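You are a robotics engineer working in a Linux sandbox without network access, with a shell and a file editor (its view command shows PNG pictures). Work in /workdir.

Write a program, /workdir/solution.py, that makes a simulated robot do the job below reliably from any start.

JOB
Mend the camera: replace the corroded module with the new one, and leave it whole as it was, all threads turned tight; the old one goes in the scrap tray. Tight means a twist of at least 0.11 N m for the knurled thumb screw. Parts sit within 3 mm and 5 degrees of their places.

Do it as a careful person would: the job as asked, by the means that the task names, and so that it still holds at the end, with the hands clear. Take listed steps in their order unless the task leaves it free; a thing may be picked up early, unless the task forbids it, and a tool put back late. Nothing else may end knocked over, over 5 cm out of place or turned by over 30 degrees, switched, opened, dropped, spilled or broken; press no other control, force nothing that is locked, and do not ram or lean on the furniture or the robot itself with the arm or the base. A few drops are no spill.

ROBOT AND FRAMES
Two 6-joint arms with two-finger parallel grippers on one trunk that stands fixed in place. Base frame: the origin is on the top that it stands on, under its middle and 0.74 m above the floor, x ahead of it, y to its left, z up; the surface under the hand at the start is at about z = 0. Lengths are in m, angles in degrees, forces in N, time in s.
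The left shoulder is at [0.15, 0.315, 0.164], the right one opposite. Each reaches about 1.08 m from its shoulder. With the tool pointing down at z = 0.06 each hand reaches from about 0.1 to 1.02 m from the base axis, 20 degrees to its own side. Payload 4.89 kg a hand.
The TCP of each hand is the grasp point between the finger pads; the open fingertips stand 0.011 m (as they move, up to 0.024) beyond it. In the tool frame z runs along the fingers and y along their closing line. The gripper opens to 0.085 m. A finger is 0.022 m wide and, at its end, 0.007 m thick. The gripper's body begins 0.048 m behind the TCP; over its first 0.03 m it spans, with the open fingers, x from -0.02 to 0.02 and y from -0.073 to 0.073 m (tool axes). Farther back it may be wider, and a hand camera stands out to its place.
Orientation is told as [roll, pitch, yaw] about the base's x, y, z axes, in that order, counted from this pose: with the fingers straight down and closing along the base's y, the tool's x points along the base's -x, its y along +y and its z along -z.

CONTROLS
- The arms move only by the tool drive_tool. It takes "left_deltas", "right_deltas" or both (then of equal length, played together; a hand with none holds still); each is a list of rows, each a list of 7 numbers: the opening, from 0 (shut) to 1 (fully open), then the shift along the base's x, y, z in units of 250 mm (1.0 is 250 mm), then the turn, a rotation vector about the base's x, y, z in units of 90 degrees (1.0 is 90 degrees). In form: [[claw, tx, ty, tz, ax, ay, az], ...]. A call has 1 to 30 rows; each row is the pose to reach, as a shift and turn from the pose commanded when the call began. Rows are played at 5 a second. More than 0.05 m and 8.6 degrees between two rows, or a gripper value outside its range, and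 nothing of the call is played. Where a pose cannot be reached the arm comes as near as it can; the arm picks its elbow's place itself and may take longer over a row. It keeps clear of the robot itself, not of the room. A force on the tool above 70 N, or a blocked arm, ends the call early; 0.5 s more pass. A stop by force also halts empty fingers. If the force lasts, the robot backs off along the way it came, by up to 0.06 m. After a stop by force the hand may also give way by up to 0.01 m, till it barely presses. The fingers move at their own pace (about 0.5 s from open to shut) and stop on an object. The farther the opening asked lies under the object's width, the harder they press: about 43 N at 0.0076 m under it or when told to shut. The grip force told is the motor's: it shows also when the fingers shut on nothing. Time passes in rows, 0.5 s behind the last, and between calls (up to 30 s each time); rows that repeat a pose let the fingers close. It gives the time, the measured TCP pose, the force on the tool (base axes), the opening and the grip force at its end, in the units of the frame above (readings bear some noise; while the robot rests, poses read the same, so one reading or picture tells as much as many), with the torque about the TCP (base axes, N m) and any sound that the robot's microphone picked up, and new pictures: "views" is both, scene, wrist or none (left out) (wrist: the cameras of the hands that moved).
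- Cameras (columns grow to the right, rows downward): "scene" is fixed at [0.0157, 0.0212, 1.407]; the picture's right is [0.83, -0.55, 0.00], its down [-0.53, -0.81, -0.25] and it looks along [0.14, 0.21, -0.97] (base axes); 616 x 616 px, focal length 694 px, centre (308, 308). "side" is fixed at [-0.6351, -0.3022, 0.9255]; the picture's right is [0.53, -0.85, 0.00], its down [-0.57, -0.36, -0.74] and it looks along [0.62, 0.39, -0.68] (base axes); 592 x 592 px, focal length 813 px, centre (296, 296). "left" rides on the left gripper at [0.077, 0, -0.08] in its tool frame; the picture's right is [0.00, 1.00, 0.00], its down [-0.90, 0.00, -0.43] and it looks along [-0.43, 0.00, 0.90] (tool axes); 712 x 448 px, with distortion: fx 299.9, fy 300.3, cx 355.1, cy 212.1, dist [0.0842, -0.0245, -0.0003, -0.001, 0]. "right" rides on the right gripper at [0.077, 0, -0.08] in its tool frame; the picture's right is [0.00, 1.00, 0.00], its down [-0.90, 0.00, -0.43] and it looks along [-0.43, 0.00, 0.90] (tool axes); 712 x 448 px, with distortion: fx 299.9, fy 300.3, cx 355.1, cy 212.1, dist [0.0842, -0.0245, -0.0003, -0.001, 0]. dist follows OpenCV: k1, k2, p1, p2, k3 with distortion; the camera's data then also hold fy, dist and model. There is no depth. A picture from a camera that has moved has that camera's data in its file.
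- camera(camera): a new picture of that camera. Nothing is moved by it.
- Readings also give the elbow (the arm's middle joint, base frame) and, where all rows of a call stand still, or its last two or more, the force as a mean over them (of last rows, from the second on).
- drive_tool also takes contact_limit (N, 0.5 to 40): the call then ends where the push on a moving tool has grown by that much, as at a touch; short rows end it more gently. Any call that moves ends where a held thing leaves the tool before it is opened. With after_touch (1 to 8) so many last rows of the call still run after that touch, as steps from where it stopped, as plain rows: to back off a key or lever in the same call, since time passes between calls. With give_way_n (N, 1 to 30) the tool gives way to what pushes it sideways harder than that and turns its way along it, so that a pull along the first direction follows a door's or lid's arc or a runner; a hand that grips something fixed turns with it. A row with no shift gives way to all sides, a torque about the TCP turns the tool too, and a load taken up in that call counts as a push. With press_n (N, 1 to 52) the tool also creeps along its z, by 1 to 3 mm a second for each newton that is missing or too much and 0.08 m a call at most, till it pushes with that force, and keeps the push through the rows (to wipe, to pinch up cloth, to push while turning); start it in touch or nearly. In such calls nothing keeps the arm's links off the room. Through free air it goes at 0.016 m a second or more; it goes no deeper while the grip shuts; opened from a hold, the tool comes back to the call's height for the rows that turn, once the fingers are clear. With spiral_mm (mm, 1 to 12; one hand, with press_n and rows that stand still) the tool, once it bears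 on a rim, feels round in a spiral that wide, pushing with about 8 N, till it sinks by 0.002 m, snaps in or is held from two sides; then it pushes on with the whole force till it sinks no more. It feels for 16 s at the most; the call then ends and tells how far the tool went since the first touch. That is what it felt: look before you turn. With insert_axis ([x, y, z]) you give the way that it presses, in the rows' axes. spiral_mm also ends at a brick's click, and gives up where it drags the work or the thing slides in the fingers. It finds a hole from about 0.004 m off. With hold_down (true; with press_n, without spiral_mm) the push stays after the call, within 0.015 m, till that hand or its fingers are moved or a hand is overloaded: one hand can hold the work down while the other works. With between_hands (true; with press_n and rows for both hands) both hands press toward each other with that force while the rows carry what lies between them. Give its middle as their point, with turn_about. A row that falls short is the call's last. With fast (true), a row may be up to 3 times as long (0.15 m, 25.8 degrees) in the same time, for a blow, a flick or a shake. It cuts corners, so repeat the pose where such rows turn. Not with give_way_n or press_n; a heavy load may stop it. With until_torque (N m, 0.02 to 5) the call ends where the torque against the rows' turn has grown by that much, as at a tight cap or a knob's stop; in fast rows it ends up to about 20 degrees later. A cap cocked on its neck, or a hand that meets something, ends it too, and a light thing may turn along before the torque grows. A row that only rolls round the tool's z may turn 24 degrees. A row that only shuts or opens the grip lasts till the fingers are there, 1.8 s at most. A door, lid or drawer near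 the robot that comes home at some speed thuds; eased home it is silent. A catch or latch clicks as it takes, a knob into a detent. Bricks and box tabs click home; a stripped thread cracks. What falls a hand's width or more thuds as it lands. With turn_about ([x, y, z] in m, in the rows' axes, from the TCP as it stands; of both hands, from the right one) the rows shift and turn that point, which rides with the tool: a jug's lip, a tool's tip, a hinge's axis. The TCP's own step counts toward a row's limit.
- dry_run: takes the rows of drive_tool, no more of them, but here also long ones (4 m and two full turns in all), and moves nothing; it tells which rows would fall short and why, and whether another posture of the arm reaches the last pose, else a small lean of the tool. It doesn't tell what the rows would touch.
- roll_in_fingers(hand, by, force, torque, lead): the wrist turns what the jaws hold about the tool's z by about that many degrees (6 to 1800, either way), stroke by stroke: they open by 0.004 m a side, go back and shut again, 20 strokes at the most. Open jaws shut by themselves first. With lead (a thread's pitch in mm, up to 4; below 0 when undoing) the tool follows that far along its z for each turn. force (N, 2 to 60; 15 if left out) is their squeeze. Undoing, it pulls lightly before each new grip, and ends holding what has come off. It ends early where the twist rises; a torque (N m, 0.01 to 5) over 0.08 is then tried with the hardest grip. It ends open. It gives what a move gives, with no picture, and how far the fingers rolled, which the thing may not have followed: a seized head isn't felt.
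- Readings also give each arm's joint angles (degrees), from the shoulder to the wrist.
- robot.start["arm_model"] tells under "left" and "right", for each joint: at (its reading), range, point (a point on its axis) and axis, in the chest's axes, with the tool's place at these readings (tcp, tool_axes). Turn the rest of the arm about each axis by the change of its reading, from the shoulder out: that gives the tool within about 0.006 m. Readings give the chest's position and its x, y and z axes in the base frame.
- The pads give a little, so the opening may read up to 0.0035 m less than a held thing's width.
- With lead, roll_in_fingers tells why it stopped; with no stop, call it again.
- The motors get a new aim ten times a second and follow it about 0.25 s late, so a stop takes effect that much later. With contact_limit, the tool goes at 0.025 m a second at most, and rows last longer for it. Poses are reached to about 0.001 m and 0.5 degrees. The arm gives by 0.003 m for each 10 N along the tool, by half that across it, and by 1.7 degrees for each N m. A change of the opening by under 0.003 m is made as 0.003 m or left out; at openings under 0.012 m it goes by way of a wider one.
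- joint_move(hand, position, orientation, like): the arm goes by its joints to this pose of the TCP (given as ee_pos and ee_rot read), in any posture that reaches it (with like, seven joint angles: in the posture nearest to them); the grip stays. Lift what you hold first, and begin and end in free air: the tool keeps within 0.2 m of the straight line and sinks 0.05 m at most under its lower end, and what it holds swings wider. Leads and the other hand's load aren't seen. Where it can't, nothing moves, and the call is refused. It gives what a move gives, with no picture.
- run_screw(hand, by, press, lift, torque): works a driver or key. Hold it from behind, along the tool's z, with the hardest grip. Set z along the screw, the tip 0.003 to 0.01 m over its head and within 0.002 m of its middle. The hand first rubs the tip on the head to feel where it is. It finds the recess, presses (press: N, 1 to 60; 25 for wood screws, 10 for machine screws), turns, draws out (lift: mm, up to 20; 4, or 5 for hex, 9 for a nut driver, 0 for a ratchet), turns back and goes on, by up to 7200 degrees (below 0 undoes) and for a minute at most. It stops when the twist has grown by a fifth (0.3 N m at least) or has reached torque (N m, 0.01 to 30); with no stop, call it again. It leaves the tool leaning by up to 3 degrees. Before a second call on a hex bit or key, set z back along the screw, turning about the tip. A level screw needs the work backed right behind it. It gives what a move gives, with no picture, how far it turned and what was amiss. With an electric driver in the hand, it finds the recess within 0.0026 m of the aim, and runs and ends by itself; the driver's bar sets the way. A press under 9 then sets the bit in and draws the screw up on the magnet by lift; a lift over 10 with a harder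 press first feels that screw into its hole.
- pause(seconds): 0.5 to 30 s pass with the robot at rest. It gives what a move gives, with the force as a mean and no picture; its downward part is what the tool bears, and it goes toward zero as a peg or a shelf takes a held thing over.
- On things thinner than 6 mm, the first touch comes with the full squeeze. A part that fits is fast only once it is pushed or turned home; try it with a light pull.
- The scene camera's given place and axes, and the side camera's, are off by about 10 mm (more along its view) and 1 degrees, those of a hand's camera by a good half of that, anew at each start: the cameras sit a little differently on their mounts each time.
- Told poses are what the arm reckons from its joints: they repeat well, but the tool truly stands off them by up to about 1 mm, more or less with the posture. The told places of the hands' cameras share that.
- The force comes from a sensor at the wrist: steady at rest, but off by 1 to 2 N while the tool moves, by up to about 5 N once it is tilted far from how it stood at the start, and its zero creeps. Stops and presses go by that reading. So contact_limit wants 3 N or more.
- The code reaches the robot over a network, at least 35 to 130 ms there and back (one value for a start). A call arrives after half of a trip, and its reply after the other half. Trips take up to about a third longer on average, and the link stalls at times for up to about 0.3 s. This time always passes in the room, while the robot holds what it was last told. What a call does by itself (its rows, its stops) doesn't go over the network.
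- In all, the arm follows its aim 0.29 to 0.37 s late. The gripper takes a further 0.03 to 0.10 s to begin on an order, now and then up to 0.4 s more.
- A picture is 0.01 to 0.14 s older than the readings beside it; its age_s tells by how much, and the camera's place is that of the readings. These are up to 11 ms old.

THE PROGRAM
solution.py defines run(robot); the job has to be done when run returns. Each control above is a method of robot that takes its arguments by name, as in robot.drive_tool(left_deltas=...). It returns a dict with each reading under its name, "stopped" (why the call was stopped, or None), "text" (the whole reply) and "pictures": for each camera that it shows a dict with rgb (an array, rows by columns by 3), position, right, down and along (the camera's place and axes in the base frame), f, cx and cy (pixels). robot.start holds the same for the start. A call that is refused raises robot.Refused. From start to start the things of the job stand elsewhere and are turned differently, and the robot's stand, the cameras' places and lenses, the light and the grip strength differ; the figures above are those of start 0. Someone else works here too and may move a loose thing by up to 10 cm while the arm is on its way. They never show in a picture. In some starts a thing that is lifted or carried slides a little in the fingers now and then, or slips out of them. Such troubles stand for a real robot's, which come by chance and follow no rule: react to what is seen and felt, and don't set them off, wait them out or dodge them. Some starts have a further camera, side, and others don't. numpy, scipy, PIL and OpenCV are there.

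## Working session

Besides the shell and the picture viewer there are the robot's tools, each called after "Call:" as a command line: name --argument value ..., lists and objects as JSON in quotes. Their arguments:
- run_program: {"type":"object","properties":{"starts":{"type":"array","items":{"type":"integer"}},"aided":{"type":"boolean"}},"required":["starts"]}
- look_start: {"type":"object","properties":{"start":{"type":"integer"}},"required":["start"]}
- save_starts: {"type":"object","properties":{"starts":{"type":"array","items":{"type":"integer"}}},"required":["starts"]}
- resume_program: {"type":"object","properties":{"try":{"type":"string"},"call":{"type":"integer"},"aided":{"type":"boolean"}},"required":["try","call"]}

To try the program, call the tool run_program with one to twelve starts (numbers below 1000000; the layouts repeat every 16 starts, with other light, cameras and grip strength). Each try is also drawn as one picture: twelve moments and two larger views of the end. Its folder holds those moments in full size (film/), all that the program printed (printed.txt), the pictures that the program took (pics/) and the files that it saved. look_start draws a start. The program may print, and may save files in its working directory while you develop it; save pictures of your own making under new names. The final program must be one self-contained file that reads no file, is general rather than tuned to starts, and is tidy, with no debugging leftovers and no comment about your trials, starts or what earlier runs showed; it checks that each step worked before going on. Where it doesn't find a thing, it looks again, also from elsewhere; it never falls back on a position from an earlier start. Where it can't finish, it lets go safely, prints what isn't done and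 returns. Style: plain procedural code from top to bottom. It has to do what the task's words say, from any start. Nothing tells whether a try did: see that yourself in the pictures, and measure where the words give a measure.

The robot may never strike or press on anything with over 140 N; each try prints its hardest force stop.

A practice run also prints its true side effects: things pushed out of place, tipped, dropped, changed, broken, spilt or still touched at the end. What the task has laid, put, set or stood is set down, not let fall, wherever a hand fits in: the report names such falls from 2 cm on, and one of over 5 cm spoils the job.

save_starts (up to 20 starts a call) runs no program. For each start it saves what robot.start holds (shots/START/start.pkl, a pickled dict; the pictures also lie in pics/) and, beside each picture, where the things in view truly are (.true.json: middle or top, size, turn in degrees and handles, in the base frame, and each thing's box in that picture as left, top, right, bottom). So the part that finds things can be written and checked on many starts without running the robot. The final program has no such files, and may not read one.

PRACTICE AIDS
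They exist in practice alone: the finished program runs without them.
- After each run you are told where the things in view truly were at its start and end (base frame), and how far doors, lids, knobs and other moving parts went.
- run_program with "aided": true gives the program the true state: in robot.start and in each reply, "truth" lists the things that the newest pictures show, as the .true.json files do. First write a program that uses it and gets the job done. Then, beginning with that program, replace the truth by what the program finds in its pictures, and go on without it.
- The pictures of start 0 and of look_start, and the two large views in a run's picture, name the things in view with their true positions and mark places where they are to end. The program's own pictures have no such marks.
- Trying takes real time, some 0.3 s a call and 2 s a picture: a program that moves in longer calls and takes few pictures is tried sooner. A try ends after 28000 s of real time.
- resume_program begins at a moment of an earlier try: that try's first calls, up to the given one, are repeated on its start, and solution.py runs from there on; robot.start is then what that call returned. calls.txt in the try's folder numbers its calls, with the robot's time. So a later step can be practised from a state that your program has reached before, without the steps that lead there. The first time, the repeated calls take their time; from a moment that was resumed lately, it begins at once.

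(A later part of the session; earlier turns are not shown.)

```bash
cd /workdir; cat dev/p2.py; cat dev/harness.py dev/h.py dev/res.py dev/log.sh dev/held.py dev/ed.py
```

```text
# ---------------------------------------------------------------- seeing

# Ranges of brightness, blueness and greenness (logarithms), counted from the table's colour.
RANGES = {'table': ((-1.3, 0.7), (-0.15, 0.3), (-0.15, 0.15)),
          'wood': ((-1.3, 1.2), (-1.4, -0.52), (-0.1, 0.4)),
          'white': ((-0.3, 3), (-0.58, -0.17), (-0.16, 0.16)),
          'dark': ((-4, -0.2), (-0.6, -0.17), (-0.2, 0.2)),
          'metal': ((-4, 3), (-0.55, -0.11), (-0.2, 0.2)),
          'green': ((-4, 3), (-0.7, 0.3), (0.17, 4)),
          'red': ((-4, 3), (-4, -0.5), (-4, -0.3)),
          'rust': ((-4, 1), (-4, -0.5), (-0.3, 0.4)),
          'any': None, None: None}
COLOURS = list(RANGES)
UNKNOWN = COLOURS.index(None)
FLAT, UPRIGHT, FREE = (0, 1, 5), (0, 1, 2, 5), (0, 1, 2, 3, 4, 5)
MAP_SIDE, MAP_CELL = 241, 0.005


def view_of(picture, camera):
    """A picture without its distortion, with how well each pixel suits each colour."""
    K = np.array([[picture['f'], 0, picture['cx']], [0, picture.get('fy', picture['f']), picture['cy']], [0, 0, 1]])
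    height, width = picture['rgb'].shape[:2]
    u, v = cv2.initUndistortRectifyMap(K, np.array(picture.get('dist', np.zeros(5)), float), None, K,
                                       (width, height), cv2.CV_32FC1)
    rgb = cv2.remap(picture['rgb'].astype(np.float32), u, v, cv2.INTER_LINEAR)
    red, green, blue = cv2.split(np.log(cv2.GaussianBlur(rgb, (0, 0), 0.7) + 8))
    traits = [(red + green + blue) / 3, blue - red, 2 * green - red - blue]
    table = (traits[1] > 0.17) & (traits[1] < 0.45) & (np.abs(traits[2]) < 0.12)
    normal = [np.median(trait[table]) for trait in traits] if table.mean() > 0.03 else (4.6, 0.29, 0)
    traits = [trait - middle for trait, middle in zip(traits, normal)]
    traits[1] -= np.clip((-0.7 - traits[0]) / 0.6, 0, 1) * np.maximum(traits[1] + 0.3, 0)  # near black counts as grey
    suits = np.zeros((len(COLOURS), height, width), np.float16)
    for k, colour in enumerate(COLOURS[:-2]):
        inside = [np.minimum(trait - low, high - trait) for trait, (low, high) in zip(traits, RANGES[colour])]
        suits[k] = np.clip(0.5 + np.minimum.reduce(inside) / 0.08, 0, 1)
    suits[COLOURS.index('any')] = 1 - suits[0]
    told = np.eye(4)
    told[:3, :3] = Rotation.from_matrix(np.c_[picture['right'], picture['down'], picture['along']]).as_matrix()
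    told[:3, 3] = picture['position']
    arms = [arm_balls(hand, joints_now(hand), S.reply[hand + '_gripper_width']) for hand in SIDES]
    return SimpleNamespace(camera=camera, told=told, K=K, rgb=rgb, suits=suits, arms=np.vstack(arms[0] + arms[1]),
                           blank=(u < 1) | (v < 1) | (u > width - 2) | (v > height - 2))


def eye(view):
    return view.told @ S.mount.get(view.camera, np.eye(4))


def pixels(view, points):
    """The pixels of points that are given in the camera's frame."""
    return (points / points[:, 2:]) @ view.K[:2].T


def at_height(view, pixel, z):
    camera = eye(view)
    ray = camera[:3, :3] @ inv(view.K) @ (*pixel, 1)
    return camera[:3, 3] + ray * (z - camera[2, 3]) / min(ray[2], -1e-3)


def hull(view, points):
    return cv2.convexHull(pixels(view, points).astype(np.float32))[:, 0]


def top_face(box, T):
    """The corners of the face that points up. The other faces of a metal box mirror the table."""
    return box.points[np.argsort(apply(T, box.points)[:, 2])[4:]]


def paint(view, solids, T, margin=None):
    """Which solid shows at each pixel (-1: none), and the part of the picture that this covers."""
    to_camera = inv(eye(view)) @ T
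    height, outlines = inv(to_camera)[2, 3], []
    for k in sorted(range(len(solids)), key=lambda k: -abs(solids[k].place[2, 3] - height)):
        points = apply(to_camera, solids[k].points)
        ahead = points[:, 2] > 0.02
        if not ahead.all():
            a, b = points[ahead][:, None], points[~ahead][None]
            cuts = a + (b - a) * (a[..., 2:] - 0.02) / (a[..., 2:] - b[..., 2:])
            points = np.vstack([points[ahead], cuts.reshape(-1, 3)])
        if len(points) and solids[k].colour == 'metal' and ahead.all():
            outlines.append((len(solids), hull(view, points)))
            outlines.append((k, hull(view, apply(to_camera, top_face(solids[k], T)))))
        elif len(points):
            outlines.append((k, hull(view, points)))
    low, high = np.zeros(2, int), np.array(view.blank.shape[::-1])
    if margin is not None and outlines:
        corners = np.vstack([outline for _, outline in outlines])
        low = np.clip(corners.min(0) - margin, 0, high - 1).astype(int)
        high = np.clip(corners.max(0) + margin + 1, low + 1, high).astype(int)
    shown = np.full((high - low)[::-1], -1, np.int16)
    for k, outline in outlines:
        cv2.fillConvexPoly(shown, np.round((outline - low) * 16).astype(np.int32), k, shift=4)
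    return shown, (slice(low[1], high[1]), slice(low[0], high[0]))


def colours_of(solids):
    return np.array([COLOURS.index(s.colour) for s in solids] + [UNKNOWN])


def backdrop(view, skip=()):
    """What the picture should show without the skipped things, and how well it does."""
    colour = np.full(view.blank.shape, UNKNOWN if 'table' in S.things else 0)
    names = [name for name in S.things if name not in (*skip, 'wall', 'unseen')]
    for name in sorted(names, key=lambda name: corners_of(name, S.things[name])[:, 2].max()):
        shown, _ = paint(view, MODELS[name], S.things[name])
        colour = np.where(shown < 0, colour, colours_of(MODELS[name])[shown])
    hidden = view.blank.astype(np.uint8)
    centres = apply(inv(eye(view)), view.arms[:, :3])
    for centre, radius in zip(centres, view.arms[:, 3] + 0.002):
        if centre[2] > 1.3 * radius + 0.01:
            middle = tuple(int(x) for x in pixels(view, centre[None])[0])
            cv2.circle(hidden, middle, int(view.K[0, 0] * radius * norm(centre) / centre[2] ** 2) + 1, 1, -1)
    colour[hidden > 0] = UNKNOWN
    known = colour != UNKNOWN
    usual = np.take_along_axis(view.suits, colour[None], 0)[0].astype(np.float32)
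    return SimpleNamespace(view=view, colour=colour, hidden=hidden > 0, known=known, usual=usual,
                           strange=(1 - usual) * known)


def gain(back, solids, T):
    """How many more pixels are explained with the thing at T than without it."""
    shown, box = paint(back.view, solids, T, 0)
    step = 1 + int(np.sqrt(shown.size) / 110)
    box = tuple(slice(side.start, side.stop, step) for side in box)
    colour = colours_of(solids)[shown[::step, ::step]]
    own = np.take_along_axis(back.view.suits[(slice(None), *box)], colour[None], 0)[0]
    return ((own - back.usual[box]) * (back.known[box] & (colour != UNKNOWN))).sum() * step ** 2


def likeness(back, solids, T):
    """Near 1 where the thing shows at T in its colours, with nothing unexplained around it."""
    shown, box = paint(back.view, solids, T, 12)
    colour, covered = colours_of(solids)[shown], (shown >= 0).astype(np.uint8)
    seen = (colour != UNKNOWN) & back.known[box]
    if seen.sum() < max(30, 0.3 * (colour != UNKNOWN).sum()):
        return 0
    own = np.take_along_axis(back.view.suits[(slice(None), *box)], colour[None], 0)[0]
    around = cv2.distanceTransform(1 - covered, cv2.DIST_L2, 3)
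    around = (around > 1.5) & (around < np.clip(0.15 * np.sqrt(covered.sum()), 4, 12)) & back.known[box]
    corners = pixels(back.view, apply(inv(eye(back.view)) @ T, np.vstack([s.points for s in solids])))
    in_sight = ((corners > 0) & (corners < back.known.shape[::-1])).all(1).mean() * seen.sum() / (colour != UNKNOWN).sum()
    spill = back.strange[box][around].sum() / (around.sum() + 1)
    return (own[seen].astype(float).mean() - spill) * min(0.4 + in_sight, 1)


def stirred(T, free, amounts):
    """T, changed in its free directions: shifts in m, turns in radians."""
    change = np.zeros(6)
    change[list(free)] = amounts
    return nudged(T, change[:3], np.degrees(change[3:]))


def climb(backs, solids, T, free, step, rounds=4):
    """The pose near T that explains the most, sought in steps that get smaller."""
    size = max(np.abs(s.points).max() for s in solids)
    best = sum(gain(back, solids, T) for back in backs)
    for _ in range(rounds):
        moves = np.diag([step if axis < 3 else min(step / size, 0.3) for axis in free])
        for _ in range(12):
            before = best
            for move in (*moves, *-moves):
                trial = stirred(T, free, move)
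                value = sum(gain(back, solids, trial) for back in backs)
                if value > best:
                    best, T = value, trial
            if best == before:
                break
        step /= 2
    return best, T


def edge_marks(back, solids, T, reach):
    """Points on the thing's edges, with the pixel, the normal and the strength of the edge seen near each."""
    view, to_camera = back.view, inv(eye(back.view)) @ T
    shown, _ = paint(view, solids, T)
    points, normals, owners = [], [], []
    for k, s in enumerate(solids):
        edge = top_face(s, T) if s.colour == 'metal' else s.edge
        if edge is not None and apply(to_camera, edge)[:, 2].min() > 0.02:
            flat = pixels(view, apply(to_camera, edge))
            order = cv2.convexHull(flat.astype(np.float32), returnPoints=False)[:, 0]
            for a, b in zip(order, np.roll(order, -1)):
                run = flat[b] - flat[a]
                for share in np.arange(S.random.uniform(0, 3), min(norm(run), 2000), 3) / norm(run):
                    points.append(edge[a] + share * (edge[b] - edge[a]))
                    normals.append(np.array([run[1], -run[0]]) / norm(run))
                    owners.append(k)
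    points, normals = np.reshape(points, (-1, 3)), np.reshape(normals, (-1, 2))
    flat = pixels(view, apply(to_camera, points))
    size = np.array(shown.shape[::-1])
    inner, outer = (np.clip(np.round(flat + k * normals), 0, size - 1).astype(int).T[::-1] for k in (-1.5, reach))
    keep = (shown[tuple(inner)] == owners) & ~back.hidden[tuple(inner)] & ~back.hidden[tuple(outer)]
    keep &= ((flat > reach + 2) & (flat < size - reach - 3)).all(1)
    points, normals, flat = points[keep], normals[keep], flat[keep]
    if not keep.any():
        return points, flat, normals, np.zeros(0)
    offsets = np.arange(-reach - 1, reach + 1.1, 0.5)
    line = flat[:, None] + offsets[:, None] * normals[:, None]
    profile = sum(cv2.remap(view.rgb, (line + k * normals[:, None, ::-1] * (1, -1)).astype(np.float32), None,
                            cv2.INTER_CUBIC) for k in (-1, 0, 1)) / 3
    slope = norm(profile[:, 2:] - profile[:, :-2], axis=2)
    peak = 1 + (slope * np.exp(-0.5 * (offsets[1:-1] / reach) ** 2))[:, 1:-1].argmax(1)
    left, top, right = (slope[np.arange(len(peak)), peak + k] for k in (-1, 0, 1))
    offset = offsets[1 + peak] + np.clip(0.25 * (right - left) / np.maximum(2 * top - left - right, 1e-3), -0.5, 0.5)
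    return points, flat + offset[:, None] * normals, normals, np.clip(top / 10 - 0.3, 0, 1)


def refine(backs, solids, T, free, guesses=None, reaches=(4, 2.5, 2)):
    """Fit the thing's edges; gives its pose and the share of them that fit.

    With guesses, one rough pose for each picture, the camera's seat on its mount is fitted too.
    """
    camera, share = backs[0].view.camera, 0
    for turn, reach in enumerate(reaches):
        starts = guesses if guesses and turn == 0 else [T] * len(backs)
        marks = [edge_marks(back, solids, start, reach) for back, start in zip(backs, starts)]
        strengths = np.concatenate([mark[3] for mark in marks])
        if strengths.sum() < 12:
            return T, 0
        mount = S.mount.get(camera, np.eye(4))

        def misses(x):
            thing = stirred(T, free, x[:len(free)])
            fixed = stirred(mount, FREE, x[len(free):]) if guesses else mount
            return np.concatenate([
                ((pixels(back.view, apply(inv(back.view.told @ fixed) @ thing, points)) - flat) * normals).sum(1)
                for back, (points, flat, normals, _) in zip(backs, marks)])

        x = np.zeros(len(free) + (6 if guesses else 0))
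        for scale in (30, 2, 0.6) if guesses else (1.5, 0.6):
            x = least_squares(lambda x: np.r_[misses(x) * strengths, 20 * x], x, loss='cauchy', f_scale=scale,
                              x_scale=0.001, max_nfev=25).x
        share = (strengths * (np.abs(misses(x)) < 1.2)).sum() / len(strengths)
        T = stirred(T, free, x[:len(free)])
        if guesses:
            S.mount[camera] = stirred(mount, FREE, x[len(free):])
    return T, share


def detect(back, solids, rests, turns, most=4):
    """Where a thing may rest on the table, as (likeness, pose), the likeliest first."""
    view = back.view
    own = view.suits[[k for k in colours_of(solids) if k != UNKNOWN]].max(0)
    mask = cv2.morphologyEx((own * back.strange > 0.5).astype(np.uint8), cv2.MORPH_CLOSE, np.ones((3, 3)))
    _, _, stats, middles = cv2.connectedComponentsWithStats(cv2.morphologyEx(mask, cv2.MORPH_OPEN, np.ones((3, 3))))
    seeds = []
    for area, middle in zip(stats[1:, cv2.CC_STAT_AREA], middles[1:]):
        starts = []
        for rest in rests:
            points = apply(rest, np.vstack([s.points for s in solids]))
            centre = (points.min(0) + points.max(0)) / 2
            place = at_height(view, middle, centre[2])
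            starts += [pose(place * (1, 1, 0), turn) @ nudged(rest, -centre * (1, 1, 0)) for turn in turns]
        whole = (paint(view, solids, starts[0], 0)[0] >= 0).sum()
        if norm(place[:2]) < 1.2 and whole > 60 and 0.12 < area / whole < 4:
            values = [gain(back, solids, T) for T in starts]
            seeds.append((max(values) / whole, [starts[k] for k in np.argsort(values)[::-1][:5]]))
    step, found = 0.2 * max(np.abs(s.points).max() for s in solids), []
    for _, starts in sorted(seeds, key=lambda seed: -seed[0])[:most]:
        _, T = max((climb([back], solids, T, FLAT, step, 2) for T in starts), key=lambda result: result[0])
        _, T = climb([back], solids, T, FLAT, step / 2, 5)
        found.append((likeness(back, solids, T), T))
    return sorted(found, key=lambda entry: -entry[0])


def map_points():
    """The cells of the map of the table, which is centred under the robot."""
    steps = (np.arange(MAP_SIDE) - MAP_SIDE // 2) * MAP_CELL
    x, y = np.meshgrid(steps, steps, indexing='ij')
    return np.c_[x.ravel(), y.ravel(), np.zeros(x.size)] + S.map_centre


def update_map(back):
    """Note which cells of the table this picture shows bare (1) or covered by something unknown (-1)."""
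    points = apply(inv(eye(back.view)), map_points())
    flat = np.round(pixels(back.view, points)).astype(int)
    cells = np.flatnonzero((points[:, 2] > 0.05) & ((flat >= 0) & (flat < back.known.shape[::-1])).all(1))
    spots = flat[cells, 1], flat[cells, 0]
    table = cv2.erode((back.colour == 0).astype(np.uint8), np.ones((9, 9)))[spots] > 0
    S.map[cells[table]] = np.where(cv2.blur(back.usual, (3, 3))[spots][table] > 0.4, 1, -1)


# ======== practice harness (never part of the final file)
import pickle as _pk, time as _tm, traceback as _tb
_H = SimpleNamespace(n=0, truth={}, calls=0, log=open('log.txt', 'w'))
import builtins as _b
def print(*a, **k):
    _b.print(*a, file=_H.log, flush=True)
    if a and isinstance(a[0], str) and a[0].startswith(('Mishap', 'Stopped', 'Thumb', 'The camera', 'Looking')): _b.print(*a)
def _fmt(T):
    return '%s z(%s) y%.1f' % (np.round(T[:3, 3] * 1000, 1), np.round(T[:3, 2], 3), yaw_of(T))
class _Proxy:
    def __init__(s, r): s.r = r; s.start = r.start; s.Refused = r.Refused
    def camera(s, camera):
        r = s.r.camera(camera=camera); _H.n += 1; _H.calls += 1
        _H.truth = {}
        for t in r.get('truth') or []: _H.truth.setdefault(t['name'], t)
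        st = {k: v for k, v in vars(S).items() if k not in ('robot', 'first_views', 'reply', 'held')}
        st['held'] = dict(vars(S.held)) if S.held else None
        st['reply'] = {k: v for k, v in S.reply.items() if k not in ('pictures', 'truth')}
        who = [f.name for f in _tb.extract_stack()][-6:-2]
        _pk.dump(dict(pic=r['pictures'][camera], cam=camera, S=st, truth=r.get('truth'), who=who), open('v%03d.pkl' % _H.n, 'wb'))
        print('  c%d pic v%03d' % (_H.calls, _H.n), camera, who[-2:])
        return r
    def drive_tool(s, **k):
        r = s.r.drive_tool(**k); h = S.hand; _H.calls += 1
        std = ('t:', 'left_', 'right_', 'chest', 'left joints', 'right joints', 'stops so far')
        ex = [l.split('; the commanded')[0][:230] for l in r['text'].split('\n') if not l.startswith(std)]
        who = [f.name for f in _tb.extract_stack() if f.name not in ('play', 'follow', 'drive_tool', 'wrap')][-3:]
        print('   c%d %.0f %s' % (_H.calls, r['t'], h[0]), '>'.join(who), len(k[h + '_deltas']), r[h + '_ee_pos'], r[h + '_ee_rot'], 'F', r[h + '_force'], 'Tz', r[h + '_torque'][2], 'w', r[h + '_gripper_width'], ' | '.join(ex))
        return r
_NAMES = {'cover': ('dome cover', 0.0275), 'shroud': ('lens shroud', 0.018), 'ring': ('infrared lamp ring', 0.005), 'old module': ('corroded module', 0), 'new module': ('new module', 0), 'tray': ('scrap', 0.004), 'leaflet': ('leaflet', 0.133)}
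def _err(name, T):
    t = _H.truth.get(_NAMES[name][0])
    if not t: return 'no truth'
    return 'err %s truth %s yaw %s tilt %s' % (np.round((apply(T, (0, 0, _NAMES[name][1])) - t.get('centre', t.get('top'))) * 1000, 1), t.get('centre'), t['yaw'], t.get('tilt'))
def _watch(name, after):
    f = globals()[name]
    def wrap(*a, **k):
        t = _tm.process_time(); r = f(*a, **k); after(r, a, _tm.process_time() - t); return r
    globals()[name] = wrap
_watch('fitted', lambda r, a, t: print('  FIT', a[0], 'like %.2f' % r[0], _fmt(r[1]), 'moved', np.round(difference(a[2], r[1])[0] * 1000, 1), np.round(difference(a[2], r[1])[1], 1), _err(a[0], r[1])))
_watch('refine', lambda r, a, t: len(a) > 4 and print('  CAL', len(a[0]), 'share %.2f' % r[1], _fmt(r[0]), [np.round(x * k, 2) for x, k in zip(difference(np.eye(4), S.mount.get(S.hand, np.eye(4))), (1000, 1))], _err('cover', r[0] @ pose((0, 0, .034))), '%.1fs' % t))
_watch('survey_table', lambda r, a, t: print('  TABLE', '%.1fs' % t, *['\n     %s %s %s' % (n, _fmt(S.things[n]), _err(n, S.things[n])) for n in ('leaflet', 'tray', 'new module') if n in S.things]))
_watch('plan', lambda r, a, t: print('  PLAN', a, r[0], 'lean', r[1].lean, 'w', r[1].width, r[3], 'board xy', np.round((inv(S.things['board']) @ r[2])[:3, 3] * 1000), '%.1fs' % t))
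_watch('route', lambda r, a, t: t > 1 and print('  ROUTE', len(r), '%.1fs' % t))
_watch('feel_screw', lambda r, a, t: print('  FELT', _fmt(S.things['board'])))
_watch('swing_round', lambda r, a, t: print('  SWING', r[0], len(r[1])))
_run, _attempt, _job, _begin = run, attempt, job, begin
_H.step = 0
def attempt(action, *a):
    r = _attempt(action, *a); _H.step += 1
    st = {k: v for k, v in vars(S).items() if k not in ('robot', 'first_views', 'reply')}
    _pk.dump((st, _H.step, _H.calls, _H.n), open('s%02d.pkl' % _H.step, 'wb')); print('  STEP', _H.step, 'call', _H.calls)
    return r
def job():
    return _job()[_H.step:]
def begin(robot):
    if '_RESUME' not in globals(): return _begin(robot)
    import base64, zlib
    st, _H.step, _H.calls, _H.n = min((_pk.loads(zlib.decompress(base64.b64decode(x))) for x in _RESUME), key=lambda e: sum(norm(e[0]['aim'][h][:3, 3] - robot.start[h + '_ee_pos']) for h in SIDES))
    robot.start.setdefault('pictures', {})
    vars(S).update(_DEFAULTS); vars(S).update(st); S.robot, S.reply = robot, robot.start
_DEFAULTS = {}
def run(robot):
    _run(_Proxy(robot))
"""offline helpers: load a saved picture + state"""
import sys, pickle, glob, time, json
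exec(open('/workdir/dev/p1.py').read() + open('/workdir/dev/p2.py').read() + open('/workdir/dev/p3.py').read())
np.set_printoptions(precision=3, suppress=True, linewidth=200)
def load(run, n):
    d = pickle.load(open(glob.glob('/workdir/runs/%s/**/v%03d.pkl' % (run, n), recursive=True)[0], 'rb'))
    for k in list(vars(S)): delattr(S, k)
    for k, v in d['S'].items(): setattr(S, k, v)
    S.held = SimpleNamespace(**S.held) if S.held else None; S.caution = getattr(S, 'caution', 0)
    d['view'] = view_of(d['pic'], d['cam'])
    d['T'] = {}
    for t in d['truth'] or []: d['T'].setdefault(t['name'], t)
    return d
PAL = np.array([(60,90,140),(200,150,80),(255,255,255),(40,40,40),(150,150,150),(0,200,0),(255,0,0),(160,80,0),(255,0,255),(0,0,0)], np.uint8)
def outline(view, items, scale=1, box=None):
    im = np.clip(view.rgb, 0, 255).astype(np.uint8)
    x0, y0, x1, y1 = box or (0, 0, im.shape[1], im.shape[0])
    im = cv2.resize(np.ascontiguousarray(im[y0:y1, x0:x1]), None, fx=scale, fy=scale, interpolation=cv2.INTER_CUBIC)
    for solids, T, col in items:
        for s in solids:
            P = apply(inv(eye(view)) @ T, s.points)
            if P[:, 2].min() < 0.01: continue
            h = cv2.convexHull(pixels(view, P).astype(np.float32))[:, 0]
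            cv2.polylines(im, [np.round(((h - (x0, y0) + 0.5) * scale - 0.5) * 16).astype(np.int32)], True, col, 1, cv2.LINE_AA, 4)
    return im
def box_round(view, p, r):
    c = pixels(view, apply(inv(eye(view)), np.array([p], float)))[0].astype(int)
    H, W = view.blank.shape
    x0, y0 = int(np.clip(c[0] - r, 0, W - 2 * r)), int(np.clip(c[1] - r, 0, H - 2 * r))
    return x0, y0, x0 + 2 * r, y0 + 2 * r
def classes(view, box, scale, names=('table', 'metal', 'dark', 'green')):
    x0, y0, x1, y1 = box
    s = {n: view.suits[COLOURS.index(n)][y0:y1, x0:x1].astype(np.float32)[..., None] for n in COLOURS[:-2]}
    im = s['table'] * (0, 0, 160) + s['metal'] * (110, 110, 0) + s['dark'] * (140, 0, 0) + s['green'] * (0, 255, 0) + s['rust'] * (0, 90, 90)
    return cv2.resize(np.clip(im, 0, 255).astype(np.uint8), None, fx=scale, fy=scale, interpolation=cv2.INTER_NEAREST)
def sheet(ims, cols, out='/tmp/o.png'):
    h, w = max(i.shape[0] for i in ims), max(i.shape[1] for i in ims)
    big = np.zeros((h * ((len(ims) + cols - 1) // cols), w * cols, 3), np.uint8)
    for k, i in enumerate(ims): big[k // cols * h:k // cols * h + i.shape[0], k % cols * w:k % cols * w + i.shape[1]] = i
    cv2.imwrite(out, big[..., ::-1])
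_load, _CAL = load, {}
def recal(run, verbose=False):
    """the mount of the near hand's camera, fitted anew with the present models"""
    if run not in _CAL:
        views = []
        for n in range(1, 12):
            d = _load(run, n)
            if 'survey_board' not in d['who']: break
            views.append(d['view']); t = d['T'].get('dome cover') or t
        _load(run, len(views) + 1); S.things = {k: v for k, v in S.things.items()}; old = S.things['board']
        names, solids = assembly(); backs = [backdrop(v, names) for v in views]
        T, share = refine(backs, solids, old, FLAT, [old] * len(backs))
        _CAL[run] = dict(S.mount)
        if verbose:
            felt = pickle.load(open('/workdir/runs/%s/s05.pkl' % run, 'rb'))[0]['boards'][views[0].camera]
            print(run, len(views), 'share %.2f' % share, 'old-felt', np.round((old - felt)[:2, 3] * 1000, 1), 'new-felt', np.round((T - felt)[:2, 3] * 1000, 1), '%.2f' % difference(felt, T)[1][2], 'truth-felt', np.round((t['centre'] - felt[:3, 3])[:2] * 1000, 1))
    return _CAL[run]
def load(run, n):
    m = recal(run) if run < '020' else None; d = _load(run, n)
    if m and S.mount: S.mount = dict(m)
    return d
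"""res.py RUN:STEP ... [extra.py]: build solution.py that goes on after that step; prints the calls to resume at"""
import sys, zlib, base64, pickle, os
L = []
for a in [a for a in sys.argv[1:] if ':' in a]:
    run, step = a.split(':'); raw = open('/workdir/runs/%s/s%02d.pkl' % (run, int(step)), 'rb').read()
    L.append(base64.b64encode(zlib.compress(raw)).decode()); print(run, 'resume at call', pickle.loads(raw)[2])
open('/workdir/dev/_resume.py', 'w').write('_RESUME = %r\n' % L)
os.system('/workdir/dev/mk.sh harness.py _resume.py ' + ' '.join(a for a in sys.argv[1:] if ':' not in a))
#!/bin/bash
# log.sh RUN FROMSTEP TOSTEP : compact log between steps
awk -v a="$2" -v b="$3" '/STEP/{s=$2} (s+0>=a && s+0<b)' /workdir/runs/$1/log.txt | sed -E 's/ head pan,tilt: \[[^]]*\]( \|)?//; s/stopped in row ([0-9]+) \((left|right) hand\): the force on the tool changed.*/TOUCH r\1/; s/; the commanded pose.*//; s/attempt>//; s/shift_by>straight/shift/; s/, /,/g; s/the (left|right) tool went since the first touch/went/; s/ \((left|right) hand\)//' | cut -c1-${4:-210}
exec(open('/workdir/dev/h.py').read())
NAMES = {'cover': ('dome cover', 0.0275), 'shroud': ('lens shroud', 0.018), 'ring': ('infrared lamp ring', 0.005), 'old module': ('corroded module', 0), 'new module': ('new module', 0)}
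which = [a for a in sys.argv[1:] if a in NAMES]; ims = []
for run in [a for a in sys.argv[1:] if '_start' in a]:
    for f in sorted(glob.glob('/workdir/runs/%s/v*.pkl' % run)):
        if pickle.load(open(f, 'rb'))['S']['held']:
            d = load(run, int(f[-7:-4])); h = S.held
            if which and h.name not in which: continue
            tool = measured(S.hand); T = tool @ h.in_tool; n, z = NAMES[h.name]
            t = [t for t in d['truth'] if t['name'] == n]
            if not t: continue
            t = t[0]; back = backdrop(d['view']); back.known = ~back.hidden; v = back.view; told = v.told; v.told = inv(tool) @ told
            free = (0, 1, 2, 4) + (5,) * (h.name == 'cover'); M = MODELS[h.name]
            out = []
            for F in [h.in_tool] + [nudged(h.in_tool, (0, 0, dz), (0, a, 0)) for dz, a in ((0, 10), (0, -10), (-0.006, 0), (0.006, 0))]:
                F, share = refine([back], M, F, free, reaches=(12, 6, 3, 2)); out.append((share, F))
            share, F = max(out, key=lambda o: o[0])
            like = likeness(back, M, F); v.told = told; sh, tu = difference(h.in_tool, F); F = tool @ F
            e = lambda T: np.round(tool[:3, :3].T @ (t['centre'] - apply(T, (0, 0, z))) * 1000, 1)
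            print(run[9:], f[-7:-4], h.name[:6], 'true-exp', e(T), '%.1f' % wrapped(t['yaw'] - yaw_of(T), 90), 'tilt', t.get('tilt'), '| fit-exp', np.round(sh * 1000, 1), np.round(tu[1:], 1), 'true-fit', e(F), 'share %.2f (%.2f) like %.2f' % (share, out[0][0], like))
            ims.append(outline(v, [(M[:1] + M[6:] if h.name == 'cover' else M, F, (255, 0, 0))], 1, (56, 0, 656, 400) if h.name == 'cover' else (206, 140, 506, 440)))
sheet(ims[-6:] if 'cover' in which else ims[:16], 2 if 'cover' in which else 4)
def sub(f,a,b,n=1):
    f='/workdir/dev/'+f; s=open(f).read(); assert s.count(a)>=1,(f,a); open(f,'w').write(s.replace(a,b) if n==0 else s.replace(a,b,n))
def block(f,start,end,new):
    f='/workdir/dev/'+f; s=open(f).read(); i=s.index(start); j=s.index(end,i) if end else len(s); open(f,'w').write(s[:i]+new+s[j:])
```

```bash
cd /workdir; ls runs | tail -12; ls runs/019_start0 | head -80; cat dev/mock.py; cat dev/mocks.sh; nproc
```

```text
015_start1
015_start5
016_start1
016_start5
017_start1
018_start1
019_start0
019_start1
019_start14
019_start2
019_start5
019_start9
calls.txt
film
film.png
log.txt
pics
printed.txt
s01.pkl
s02.pkl
s03.pkl
s04.pkl
s05.pkl
s06.pkl
s07.pkl
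s08.pkl
s09.pkl
s10.pkl
s11.pkl
s12.pkl
s13.pkl
solution.py
v001.pkl
v002.pkl
v003.pkl
v004.pkl
v005.pkl
v006.pkl
v007.pkl
v008.pkl
v009.pkl
v010.pkl
v011.pkl
v012.pkl
v013.pkl
v014.pkl
v015.pkl
v016.pkl
v017.pkl
v018.pkl
v019.pkl
v020.pkl
v021.pkl
v022.pkl
v023.pkl
v024.pkl
v025.pkl
v026.pkl
v027.pkl
v028.pkl
v029.pkl
v030.pkl
v031.pkl
v032.pkl
v033.pkl
v034.pkl
v035.pkl
v036.pkl
v037.pkl
v038.pkl
v039.pkl
v040.pkl
v041.pkl
v042.pkl
v043.pkl
v044.pkl
v045.pkl
v046.pkl
v047.pkl
v048.pkl
v049.pkl
v050.pkl
v051.pkl
v052.pkl
v053.pkl
v054.pkl
v055.pkl
v056.pkl
v057.pkl
v058.pkl
v059.pkl
v060.pkl
"""A kinematic stand-in for the robot, to try the program's logic offline.  mock.py START.. [slip=K] [move=K] [seed=N] [-v]"""
import sys, pickle, json, time, traceback
SRC = ''.join(open('/workdir/dev/p%d.py' % k).read() for k in (1, 2, 3))
exec(SRC)
np.set_printoptions(precision=3, suppress=True, linewidth=200)
RGB = {'table': (85, 105, 128), 'wood': (190, 150, 90), 'white': (190, 188, 180), 'dark': (42, 42, 40), 'metal': (160, 160, 160), 'green': (20, 75, 35), 'red': (160, 45, 45), 'rust': (110, 70, 35), 'any': (170, 165, 150), None: (120, 120, 122)}
def layout(s):
    d = pickle.load(open('/workdir/shots/%d/start.pkl' % s, 'rb')); T = {}
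    for c in d['pictures']:
        for t in json.load(open('/workdir/shots/%d/pics/000_%s.true.json' % (s, c)))['things']: T[t['name']] = t
    T.setdefault('leaflet', dict(centre=[-0.31, -0.02, 0], yaw=105))
    return d, T
class Refused(Exception): pass
class Mock:
    Refused = Refused
    def __init__(s, n, o):
        d, T = layout(n); s.d, s.o, s.rng = d, o, np.random.default_rng(o.get('seed', 0) + n)
        flat = lambda t, z=0: pose((*t.get('centre', t.get('top'))[:2], z), t['yaw'])
        B = flat(T['dome cover']); s.B = B
        if (inv(B) @ flat(T['leaflet']))[1, 3] < 0: B = s.B = B @ pose(yaw=180)
        s.W = {k: B for k in ('table', 'board', 'fittings')}
        s.W.update({k: B @ pose((0, 0, z)) for k, z in SEATS.items()})
        s.W.update({'tray': flat(T['scrap']), 'leaflet': flat(T['leaflet']), 'new module': flat(T['new module'], 0.015) @ pose(pitch=90), 'stand': np.eye(4)})
        if o.get('flip'): s.W['new module'] = s.W['new module'] @ pose(yaw=90)
        s.cmd = {h: pose(d[h + '_ee_pos'], *d[h + '_ee_rot'][::-1]) @ FINGERS_DOWN for h in SIDES}
        s.act = dict(s.cmd); s.w = {h: OPEN for h in SIDES}; s.held = None; s.und = {x: 0.0 for x in SCREWS}
        s.t = 0; s.calls = 0; s.F = np.zeros(3); s.Tz = 0; s.screw = None; s.picks = 0; s.warn = {}; s.plug = True; s.carried = 0; s.looks = 0
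        s.start = dict(d); s.start['pictures'] = {c: d['pictures'][c] for c in d['pictures'] if c in ('scene', 'side')}
    def note(s, *a):
        if s.o.get('v'): print('    [mock]', *a)
    def reply(s, stopped=None, text=''):
        r = dict(t=s.t, stopped=stopped, text=text)
        for h in SIDES:
            T = s.act[h] @ inv(FINGERS_DOWN); r[h + '_ee_pos'] = T[:3, 3].tolist(); r[h + '_ee_rot'] = Rotation.from_matrix(T[:3, :3]).as_euler('xyz', degrees=True).tolist()
            r[h + '_force'] = s.F.tolist(); r[h + '_torque'] = [0, 0, s.Tz]; r[h + '_gripper_width'] = s.w[h]; r[h + '_joint angles'] = s.d[h + '_joint angles']
        return r
    def floor(s, name, T):
        p = (inv(s.B) @ T)[:3, 3]; low = corners_of(name, T)[:, 2].min() - T[2, 3]
        if np.hypot(*p[:2]) < 0.004 and T[2, 2] > 0.99:
            if name in RESTS and abs(wrapped(yaw_of(T) - yaw_of(s.B), 180)) > 8: return SEATS[name] + 0.008
            return SEATS[name]
        if abs(p[0]) < 0.1 and abs(p[1]) < 0.065: return 0.066 - low
        q = (inv(s.W['tray']) @ T)[:3, 3]
        for k in ('cover', 'shroud', 'ring', 'new module', 'old module'):
            if k != name and norm((s.W[k] - T)[:2, 3]) < 0.03: return corners_of(k, s.W[k])[:, 2].max() - low
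        return (0.004 if abs(q[0]) < 0.05 and abs(q[1]) < 0.035 else 0.025 if abs(q[0]) < 0.08 and abs(q[1]) < 0.065 else 0) - low
    def rest(s, name):
        T = s.W[name]; fall = T[2, 3] - s.floor(name, T); s.W[name] = nudged(T, -fall * UP)
        if fall > 0.02: s.warn['fall ' + name] = round(fall, 3)
    def spot(s, name, T, r):
        for _ in range(300):
            a = s.rng.uniform(0, 6.28); N = nudged(T, np.array([np.cos(a), np.sin(a), 0]) * s.rng.uniform(0.2, 1) * r * (1 + _ / 100), UP * s.rng.uniform(-1, 1) * s.o.get('turn', 0))
            N[2, 3] -= corners_of(name, N)[:, 2].min()
            P = corners_of(name, N) * (1, 1, 0) + 0.004 * UP
            if s.dist(np.c_[P, np.zeros(len(P))], (name, 'table')).min() > 0.012 and abs((inv(s.B) @ N)[1, 3] - 0.1) < 0.36: return N
        return T
    def dist(s, balls, skip):
        keep = S.things; S.things = {k: v for k, v in s.W.items() if k not in skip}; s.names = list(S.things)
        h = S.hand; room = surroundings(h); S.things = keep
        return distances(room, balls) + room.berths[:, None]
    def fingers(s, h, w):
        T = s.act[h]
        if s.held and s.held[2] == h:
            if w > s.w[h]: name = s.held[0]; s.held = None; s.rest(name); s.note('released', name, (inv(s.B) @ s.W[name])[:3, 3])
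            else: return
        s.screw = None
        if w < 0.016 and close(s.W['cover'], s.B @ pose((0, 0, 0.034)), 0.002, 181):
            for x in SCREWS:
                if norm(apply(s.B, (x, 0, 0.073)) - T[:3, 3]) < 0.007: s.screw, s.w[h] = x, 0.0165; return
        for name in SEATS:
            if norm((s.W[name] - T)[:3, 3]) < 0.06:
                for g in grips(name) + ([] if name in ROUND_GRIPS else []):
                    if w < g.width <= s.w[h] + 0.001 and close(s.W[name] @ g.tool, T, 0.006, 12):
                        s.w[h] = g.width; s.held = (name, inv(T) @ s.W[name], h); s.picks += 1; s.carried = 0; s.note('gripped', name); return
        s.w[h] = w
    def drive_tool(s, contact_limit=None, until_torque=None, press_n=None, spiral_mm=None, insert_axis=None, **k):
        (key, rows), = k.items(); h = key.split('_')[0]; T0, last = s.cmd[h], np.zeros(7); s.calls += 1; s.t += 0.6
        if not 1 <= len(rows) <= 30: raise Refused('rows %d' % len(rows))
        for r in np.array(rows):
            step = (Rotation.from_rotvec(r[4:] * 90, degrees=True) * Rotation.from_rotvec(last[4:] * 90, degrees=True).inv()).as_rotvec(degrees=True)
            if not 0 <= r[0] <= 1 or norm(r[1:4] - last[1:4]) * 0.25 > 0.05 or norm(step) > (24 if norm(np.cross(step, T0[:3, 2])) < 0.5 else 8.6): raise Refused('row too long %s %s' % (r, last))
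            last = r
        if s.o.get('move') == s.calls or s.o.get('moves') and s.rng.uniform() < s.o['moves'] / 1000:
            loose = [n for n in ('tray', 'new module', 'cover', 'shroud', 'ring') if s.W[n][2, 3] < 0.022 and not (s.held and s.held[0] == n) and norm((s.W[n] - s.act[h])[:3, 3]) > 0.09
                     and not (n == 'tray' and norm((s.W[n] - s.W['old module'])[:2, 3]) < 0.06)]
            if loose: n = s.rng.choice(loose); s.W[n] = s.spot(n, s.W[n], 0.1); s.warn['moved %s %d' % (n, s.calls)] = 1; s.note('MOVED', n)
        if press_n:
            s.t += 12; name = s.held[0]; p = (inv(s.B) @ s.W[name])[:3, 3]
            return s.reply('spiral')
        for r in np.array(rows):
            s.t += 0.2; T = nudged(T0, r[1:4] * 0.25, r[4:] * 90); j = inverse(h, T)
            if j is None: s.warn['unreachable'] = s.calls; return s.reply(None, 'out of reach')
            s.fingers(h, r[0] * OPEN); before = s.act[h]; s.cmd[h] = s.act[h] = T; s.F = np.zeros(3); s.Tz = 0
            if s.screw is not None:
                x = s.screw; s.und[x] = min(s.und[x] + difference(before, T)[1][2], 6.2 * 360); s.Tz = max(-s.und[x], 0) * 0.07 / 30
                if s.und[x] < 6.1 * 360 and T[2, 3] > 0.0775 and contact_limit: return s.reply('touch')
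                if until_torque and s.Tz > until_torque: return s.reply('torque')
            if s.held and s.held[2] == h:
                name = s.held[0]; P = T @ s.held[1]; z = s.floor(name, P); over = z - P[2, 3]
                fast = (name in RESTS and abs(s.W[name][2, 3] - 0.045) < 1e-4 and abs(z - 0.045) < 1e-4 and over > -0.005) or (name == 'cover' and max(6.1 * 360 - u for u in s.und.values()) > 1 and s.W[name][2, 3] > 0.033)
                if over > 0 or fast:
                    s.act[h] = nudged(T, over * UP); s.F = over * 3300 * UP; P = s.act[h] @ s.held[1]
                s.carried += norm((P - s.W[name])[:3, 3]); s.W[name] = P
                if contact_limit and abs(s.F[2]) > contact_limit: s.cmd[h] = nudged(s.act[h], -0.0005 * UP * np.sign(s.F[2])); s.F = np.sign(s.F) * 1.5; return s.reply('touch')
                if abs(s.F[2]) > 70: s.warn['force'] = s.calls; s.cmd[h] = s.act[h]; return s.reply('force')
                if s.o.get('slip') == s.picks and s.carried > s.o.get('after', 150) / 1000 and not s.warn.get('slipped'):
                    s.warn['slipped'] = name; s.held = None; s.w[h] = r[0] * OPEN
                    R = resting(name, P, P[:3, 3] * (1, 1, 0), [0])[0] if name not in RESTS else pose(P[:3, 3], s.rng.uniform(0, 360)) @ RESTS[name][s.rng.integers(3)]
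                    s.W[name] = s.spot(name, R, 0.04); s.note('SLIPPED', name)
                if s.o.get('slide') == s.picks and s.carried > 0.1 and not s.warn.get('slid'):
                    s.warn['slid'] = name; s.held = (name, pose((s.rng.choice([-1, 1]) * 0.006, 0, 0.003)) @ s.held[1], h)
            balls = np.vstack(arm_balls(h, j, s.w[h])[3:])
            g = s.dist(balls, [s.held[0]] if s.held else []).min(1)
            for n, v in zip(s.names, g):
                if v < -0.0025 and not (n == 'cover' and s.w[h] < 0.04):
                    if contact_limit: s.cmd[h] = s.act[h] = before; return s.reply('touch')
                    s.warn['hit ' + n] = (s.calls, round(v, 3))
        return s.reply()
    def camera(s, camera):
        s.calls += 1; s.looks += 1; s.t += 0.1; p = dict(s.d['pictures'][camera]); p.pop('dist', None)
        if camera in SIDES:
            C = s.act[camera] @ np.array([[0, -0.9024, -0.431, 0.077], [1, 0, 0, 0], [0, -0.431, 0.9024, -0.08], [0, 0, 0, 1]])
            p.update(position=C[:3, 3], right=C[:3, 0], down=C[:3, 1], along=C[:3, 2])
        told = np.eye(4); told[:3] = np.c_[p['right'], p['down'], p['along'], p['position']]
        H, Wd = p['rgb'].shape[:2]; K = np.array([[2 * p['f'], 0, 2 * p['cx'] + 0.5], [0, 2 * p.get('fy', p['f']), 2 * p['cy'] + 0.5], [0, 0, 1]])
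        v = SimpleNamespace(camera='x', told=told @ pose((0.004, -0.006, 0.005), 0.5, 0.4, -0.3), K=K, blank=np.zeros((2 * H, 2 * Wd), bool))
        im = np.full((2 * H, 2 * Wd, 3), 150, np.uint8)
        for n in sorted(s.W, key=lambda n: corners_of(n, s.W[n])[:, 2].max()):
            sh, box = paint(v, MODELS[n], s.W[n], 0); m = sh >= 0
            im[box][m] = np.array([RGB[x.colour] for x in MODELS[n]] + [(70, 88, 108)], np.uint8)[sh[m]]
        p['rgb'] = cv2.resize(im, (Wd, H), interpolation=cv2.INTER_AREA)
        if s.o.get('save'): cv2.imwrite('/tmp/mock%03d.png' % s.looks, p['rgb'][..., ::-1])
        return dict(pictures={camera: p})
if __name__ == '__main__':
    o = {a.split('=')[0]: int(a.split('=')[1]) for a in sys.argv[1:] if '=' in a}; o['v'] = '-v' in sys.argv
    import builtins
    for n in [int(a) for a in sys.argv[1:] if a.isdigit()]:
        out = []
        def print(*a): out.append(' '.join(map(str, a))); o['v'] and builtins.print(*a)
        plans = []
        if '_plan' not in globals(): _plan = plan
        def plan(*a):
            r = _plan(*a); plans.append('%s:%s%d' % (a[0][:3], r[0][0], r[1].lean) + ('e' if r[1].width == 0.042 else '')); return r
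        vars(S).clear(); m = Mock(n, o); t = time.time()
        try: run(m)
        except Exception: out.append('CRASH ' + traceback.format_exc()[-700:])
        ok = all(close(m.W[k], m.B @ pose((0, 0, SEATS[k])), 0.004, 181) for k in SEATS if k != 'old module') and norm((m.W['tray'] - m.W['old module'])[:2, 3]) < 0.04 and max(m.und.values()) < -50 and not m.held
        builtins.print(n, 'OK' if ok else 'FAIL', 't=%d calls=%d looks=%d cpu=%d' % (m.t, m.calls, m.looks, time.time() - t), ' '.join(p for p in plans if p[-2:] not in ('l0', 'r0') or p[4] != S.hands[0][0]), m.warn or '', *[l for l in out if not l.startswith(('Done', 'Thumb', 'The camera is'))], flush=True)
#!/bin/bash
export OMP_NUM_THREADS=1; cd /workdir
(timeout 570 python3 dev/mock.py 0 1 2 3 4 5 6 7 "$@" > /tmp/m1.txt 2>&1 &  timeout 570 python3 dev/mock.py 8 9 10 11 12 13 14 15 "$@" > /tmp/m2.txt 2>&1; wait); cat /tmp/m1.txt /tmp/m2.txt | sed 's/Not done.*//; s/Mishap: /M:/g; s/np.float64//g' | cut -c1-${W:-260}
2
```

View /workdir/start0/pics/000_scene.png

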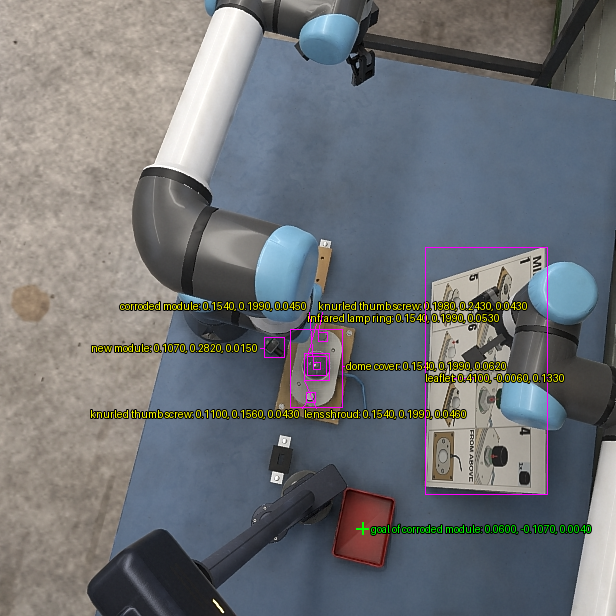

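```bash
cd /workdir; for s in 5 14 9 0; do echo == $s; dev/log.sh 019_start$s 12 13 230 | grep -E "lower|feel_round|release" | sed -E 's/bring>put_in_seat>//' | head -8; done; grep -h -B1 -i "slipped out" runs/01[4-9]*/log.txt | cut -c1-260
```

```text
== 5
   c235 502 r lower>shift 8 [0.2619,-0.3055,0.0848] [0.9,0.1,150.0] F [0.6,-0.1,-1.1] Tz -0.01 w 0.056 
   c236 505 r lower>shift 11 [0.2623,-0.306,0.0712] [1.0,0.2,150.0] F [1.1,-0.8,-1.0] Tz -0.01 w 0.056 TOUCH r9
   c237 506 r put_in_seat>release>set_fingers 3 [0.2618,-0.3047,0.0713] [1.1,-0.3,150.0] F [1.0,-0.5,0.2] Tz -0.01 w 0.0643 
   c238 508 r put_in_seat>release>straight 5 [0.2621,-0.304,0.1313] [1.1,-0.1,150.0] F [0.7,-0.1,-0.7] Tz -0.02 w 0.0643 
== 14
   c270 570 r lower>shift 8 [0.1899,-0.235,0.0833] [-0.5,0.1,-134.9] F [0.2,0.0,-1.1] Tz 0.0 w 0.0581 
   c271 572 r lower>shift 11 [0.1893,-0.2357,0.0679] [-0.2,0.3,-134.9] F [-1.4,0.7,-5.0] Tz 0.02 w 0.0581 TOUCH r10
   c272 575 r put_in_seat>release>set_fingers 3 [0.1892,-0.2358,0.0679] [-0.1,0.3,-134.9] F [-0.6,0.0,0.1] Tz 0.03 w 0.0663 
   c273 576 r put_in_seat>release>straight 5 [0.1899,-0.2359,0.1287] [-0.2,0.3,-134.9] F [-0.8,0.5,-0.3] Tz 0.0 w 0.0663 
== 9
   c252 561 r lower>shift 8 [0.2248,-0.2705,0.0775] [0.0,0.4,149.9] F [0.1,-0.4,-1.0] Tz 0.01 w 0.056 
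   c253 562 r lower>shift 11 [0.226,-0.2705,0.0694] [0.0,0.5,149.9] F [3.0,-2.4,-1.8] Tz 0.08 w 0.056 TOUCH r6
   c254 564 r lower>shift 6 [0.2262,-0.2704,0.0693] [0.0,0.5,149.9] F [2.6,-2.6,-0.9] Tz 0.07 w 0.056 TOUCH r4
   c255 570 r feel_round 3 [0.2273,-0.2719,0.0676] [-0.2,-1.3,150.9] F [-1.2,0.7,1.2] Tz -0.06 w 0.056 went: [0.0011,-0.0014,-0.0017] | stopped in row 3: it sank and bears again,or is held from two sides
   c258 579 r lower>shift 15 [0.1769,-0.0811,0.0463] [0.0,0.5,-149.3] F [-0.1,-0.4,-0.7] Tz 0.0 w 0.056 
   c259 580 r lower>shift 13 [0.177,-0.0811,0.0438] [0.0,0.5,-149.3] F [0.1,-0.4,-0.9] Tz 0.01 w 0.056 TOUCH r4
   c260 582 r lower>shift 10 [0.1769,-0.081,0.0349] [0.0,0.6,-149.3] F [-0.1,0.1,-0.4] Tz 0.02 w 0.056 TOUCH r8
   c261 584 r lower>shift 5 [0.1772,-0.0809,0.0346] [0.0,0.7,-149.3] F [-0.5,0.2,1.8] Tz 0.03 w 0.056 TOUCH r4
== 0
   c358 622 l lower>shift 8 [0.1548,0.1996,0.078] [0.3,0.3,-179.6] F [-0.3,0.2,-1.0] Tz 0.01 w 0.0565 
   c359 624 l lower>shift 11 [0.1553,0.1992,0.0692] [0.3,0.3,-179.7] F [1.9,0.3,-1.5] Tz -0.05 w 0.0562 TOUCH r7
   c360 626 l lower>shift 5 [0.1554,0.1995,0.0682] [0.4,0.6,-179.8] F [1.0,0.3,-1.1] Tz 0.0 w 0.0562 TOUCH r4
   c361 627 l lower>shift 5 [0.1555,0.1991,0.0679] [0.2,0.5,-179.8] F [0.0,0.7,1.8] Tz 0.03 w 0.0562 TOUCH r5
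   c362 633 l feel_round 3 [0.1553,0.2003,0.0663] [0.5,0.7,179.8] F [-0.7,-0.5,-1.1] Tz 0.03 w 0.0562 went: [-0.0001,0.0012,-0.0014] | stopped in row 3: the force on the tool passed its limit at 70 N (the reading
   c363 634 l put_in_seat>release>set_fingers 3 [0.1556,0.1999,0.0663] [0.5,0.7,179.8] F [-0.3,0.7,-0.1] Tz 0.0 w 0.0644 
   c364 636 l put_in_seat>release>straight 5 [0.155,0.2002,0.1265] [0.5,0.7,179.8] F [-0.1,0.5,0.2] Tz -0.02 w 0.0644 
   c99 255 r bring>pick>straight 3 [0.2243, -0.2698, 0.1128] [-0.1, -0.1, 150.1] F [0.2, 0.5, -0.6] Tz -0.02 w 0.0476 stopped in row 3 (right hand): the held thing left the tool
Mishap: the cover slipped out of the fingers
--
   c178 407 r bring>pick>straight 5 [0.3229, -0.5071, 0.1184] [0.2, 7.0, -4.6] F [-1.0, 0.5, -1.2] Tz 0.01 w 0.0215 stopped in row 5 (right hand): the held thing left the tool
Mishap: the new module slipped out of the fingers
--
   c133 333 l bring>pick>straight 3 [0.1181, 0.1997, 0.1129] [0.0, -0.1, 104.9] F [0.1, -0.3, -1.1] Tz 0.01 w 0.0489 head pan, tilt: [17.5, 68.8] | stopped in row 3 (left hand): the held thing left the tool
Mishap: the cover slipped out of the fingers
--
   c165 383 r lower>shift_by>straight 15 [0.2605, -0.586, 0.065] [0.0, -40.1, 59.8] F [-1.6, -0.6, 0.0] Tz -0.12 w 0.0212 stopped in row 12 (right hand): the held thing left the tool
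Mishap: the new module slipped out of the fingers
```

```bash
cd /workdir; grep -n "pic v\|STEP" runs/019_start9/log.txt | sed -E "s/^[0-9]+: +//; s/\['//; s/'\]//; s/', '/>/" | awk '{printf "%s; ", $0}' | cut -c1-3000
```

```text
c4 pic v001 right survey_board>look_at; c7 pic v002 right survey_board>look_at; c10 pic v003 right survey_board>look_at; c12 pic v004 right survey_board>look_at; c14 pic v005 right survey_board>look_at; c16 pic v006 right survey_board>look_at; c18 pic v007 right survey_board>look_at; STEP 1 call 18; c19 pic v008 scene look_again>search; c21 pic v009 right search>look_at; c26 pic v010 right search>look_at; c28 pic v011 right search>look_at; c30 pic v012 right search>look_at; c32 pic v013 right search>look_at; c34 pic v014 right search>look_at; c36 pic v015 right search>look_at; c38 pic v016 right look_again>look_at; STEP 2 call 38; c40 pic v017 right look_again>look_at; STEP 3 call 40; STEP 4 call 85; STEP 5 call 112; c120 pic v018 right bring>check_hold; c125 pic v019 right attempt>bring; STEP 6 call 125; c133 pic v020 right bring>check_hold; c138 pic v021 right attempt>bring; STEP 7 call 138; c146 pic v022 right bring>check_hold; c151 pic v023 right attempt>bring; STEP 8 call 151; c153 pic v024 right look_again>look_at; c161 pic v025 right bring>check_hold; c166 pic v026 right attempt>bring; STEP 9 call 166; c168 pic v027 right look_again>look_at; c170 pic v028 right attempt>bring; c180 pic v029 right bring>check_hold; c186 pic v030 right attempt>bring; c189 pic v031 right look_again>look_at; c191 pic v032 right attempt>bring; c198 pic v033 right bring>check_hold; c206 pic v034 right attempt>bring; STEP 10 call 206; c208 pic v035 right look_again>look_at; c210 pic v036 right attempt>bring; c217 pic v037 right bring>check_hold; c224 pic v038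 right attempt>bring; STEP 11 call 224; c226 pic v039 right look_again>look_at; c228 pic v040 right attempt>bring; c235 pic v041 right bring>check_hold; c240 pic v042 right attempt>bring; STEP 12 call 240; c242 pic v043 right look_again>look_at; c244 pic v044 right attempt>bring; c251 pic v045 right bring>check_hold; c265 pic v046 right look_again>look_at; c267 pic v047 right attempt>bring; c274 pic v048 right bring>check_hold; c279 pic v049 right attempt>bring; STEP 13 call 279; STEP 14 call 312; STEP 15 call 360; 
```

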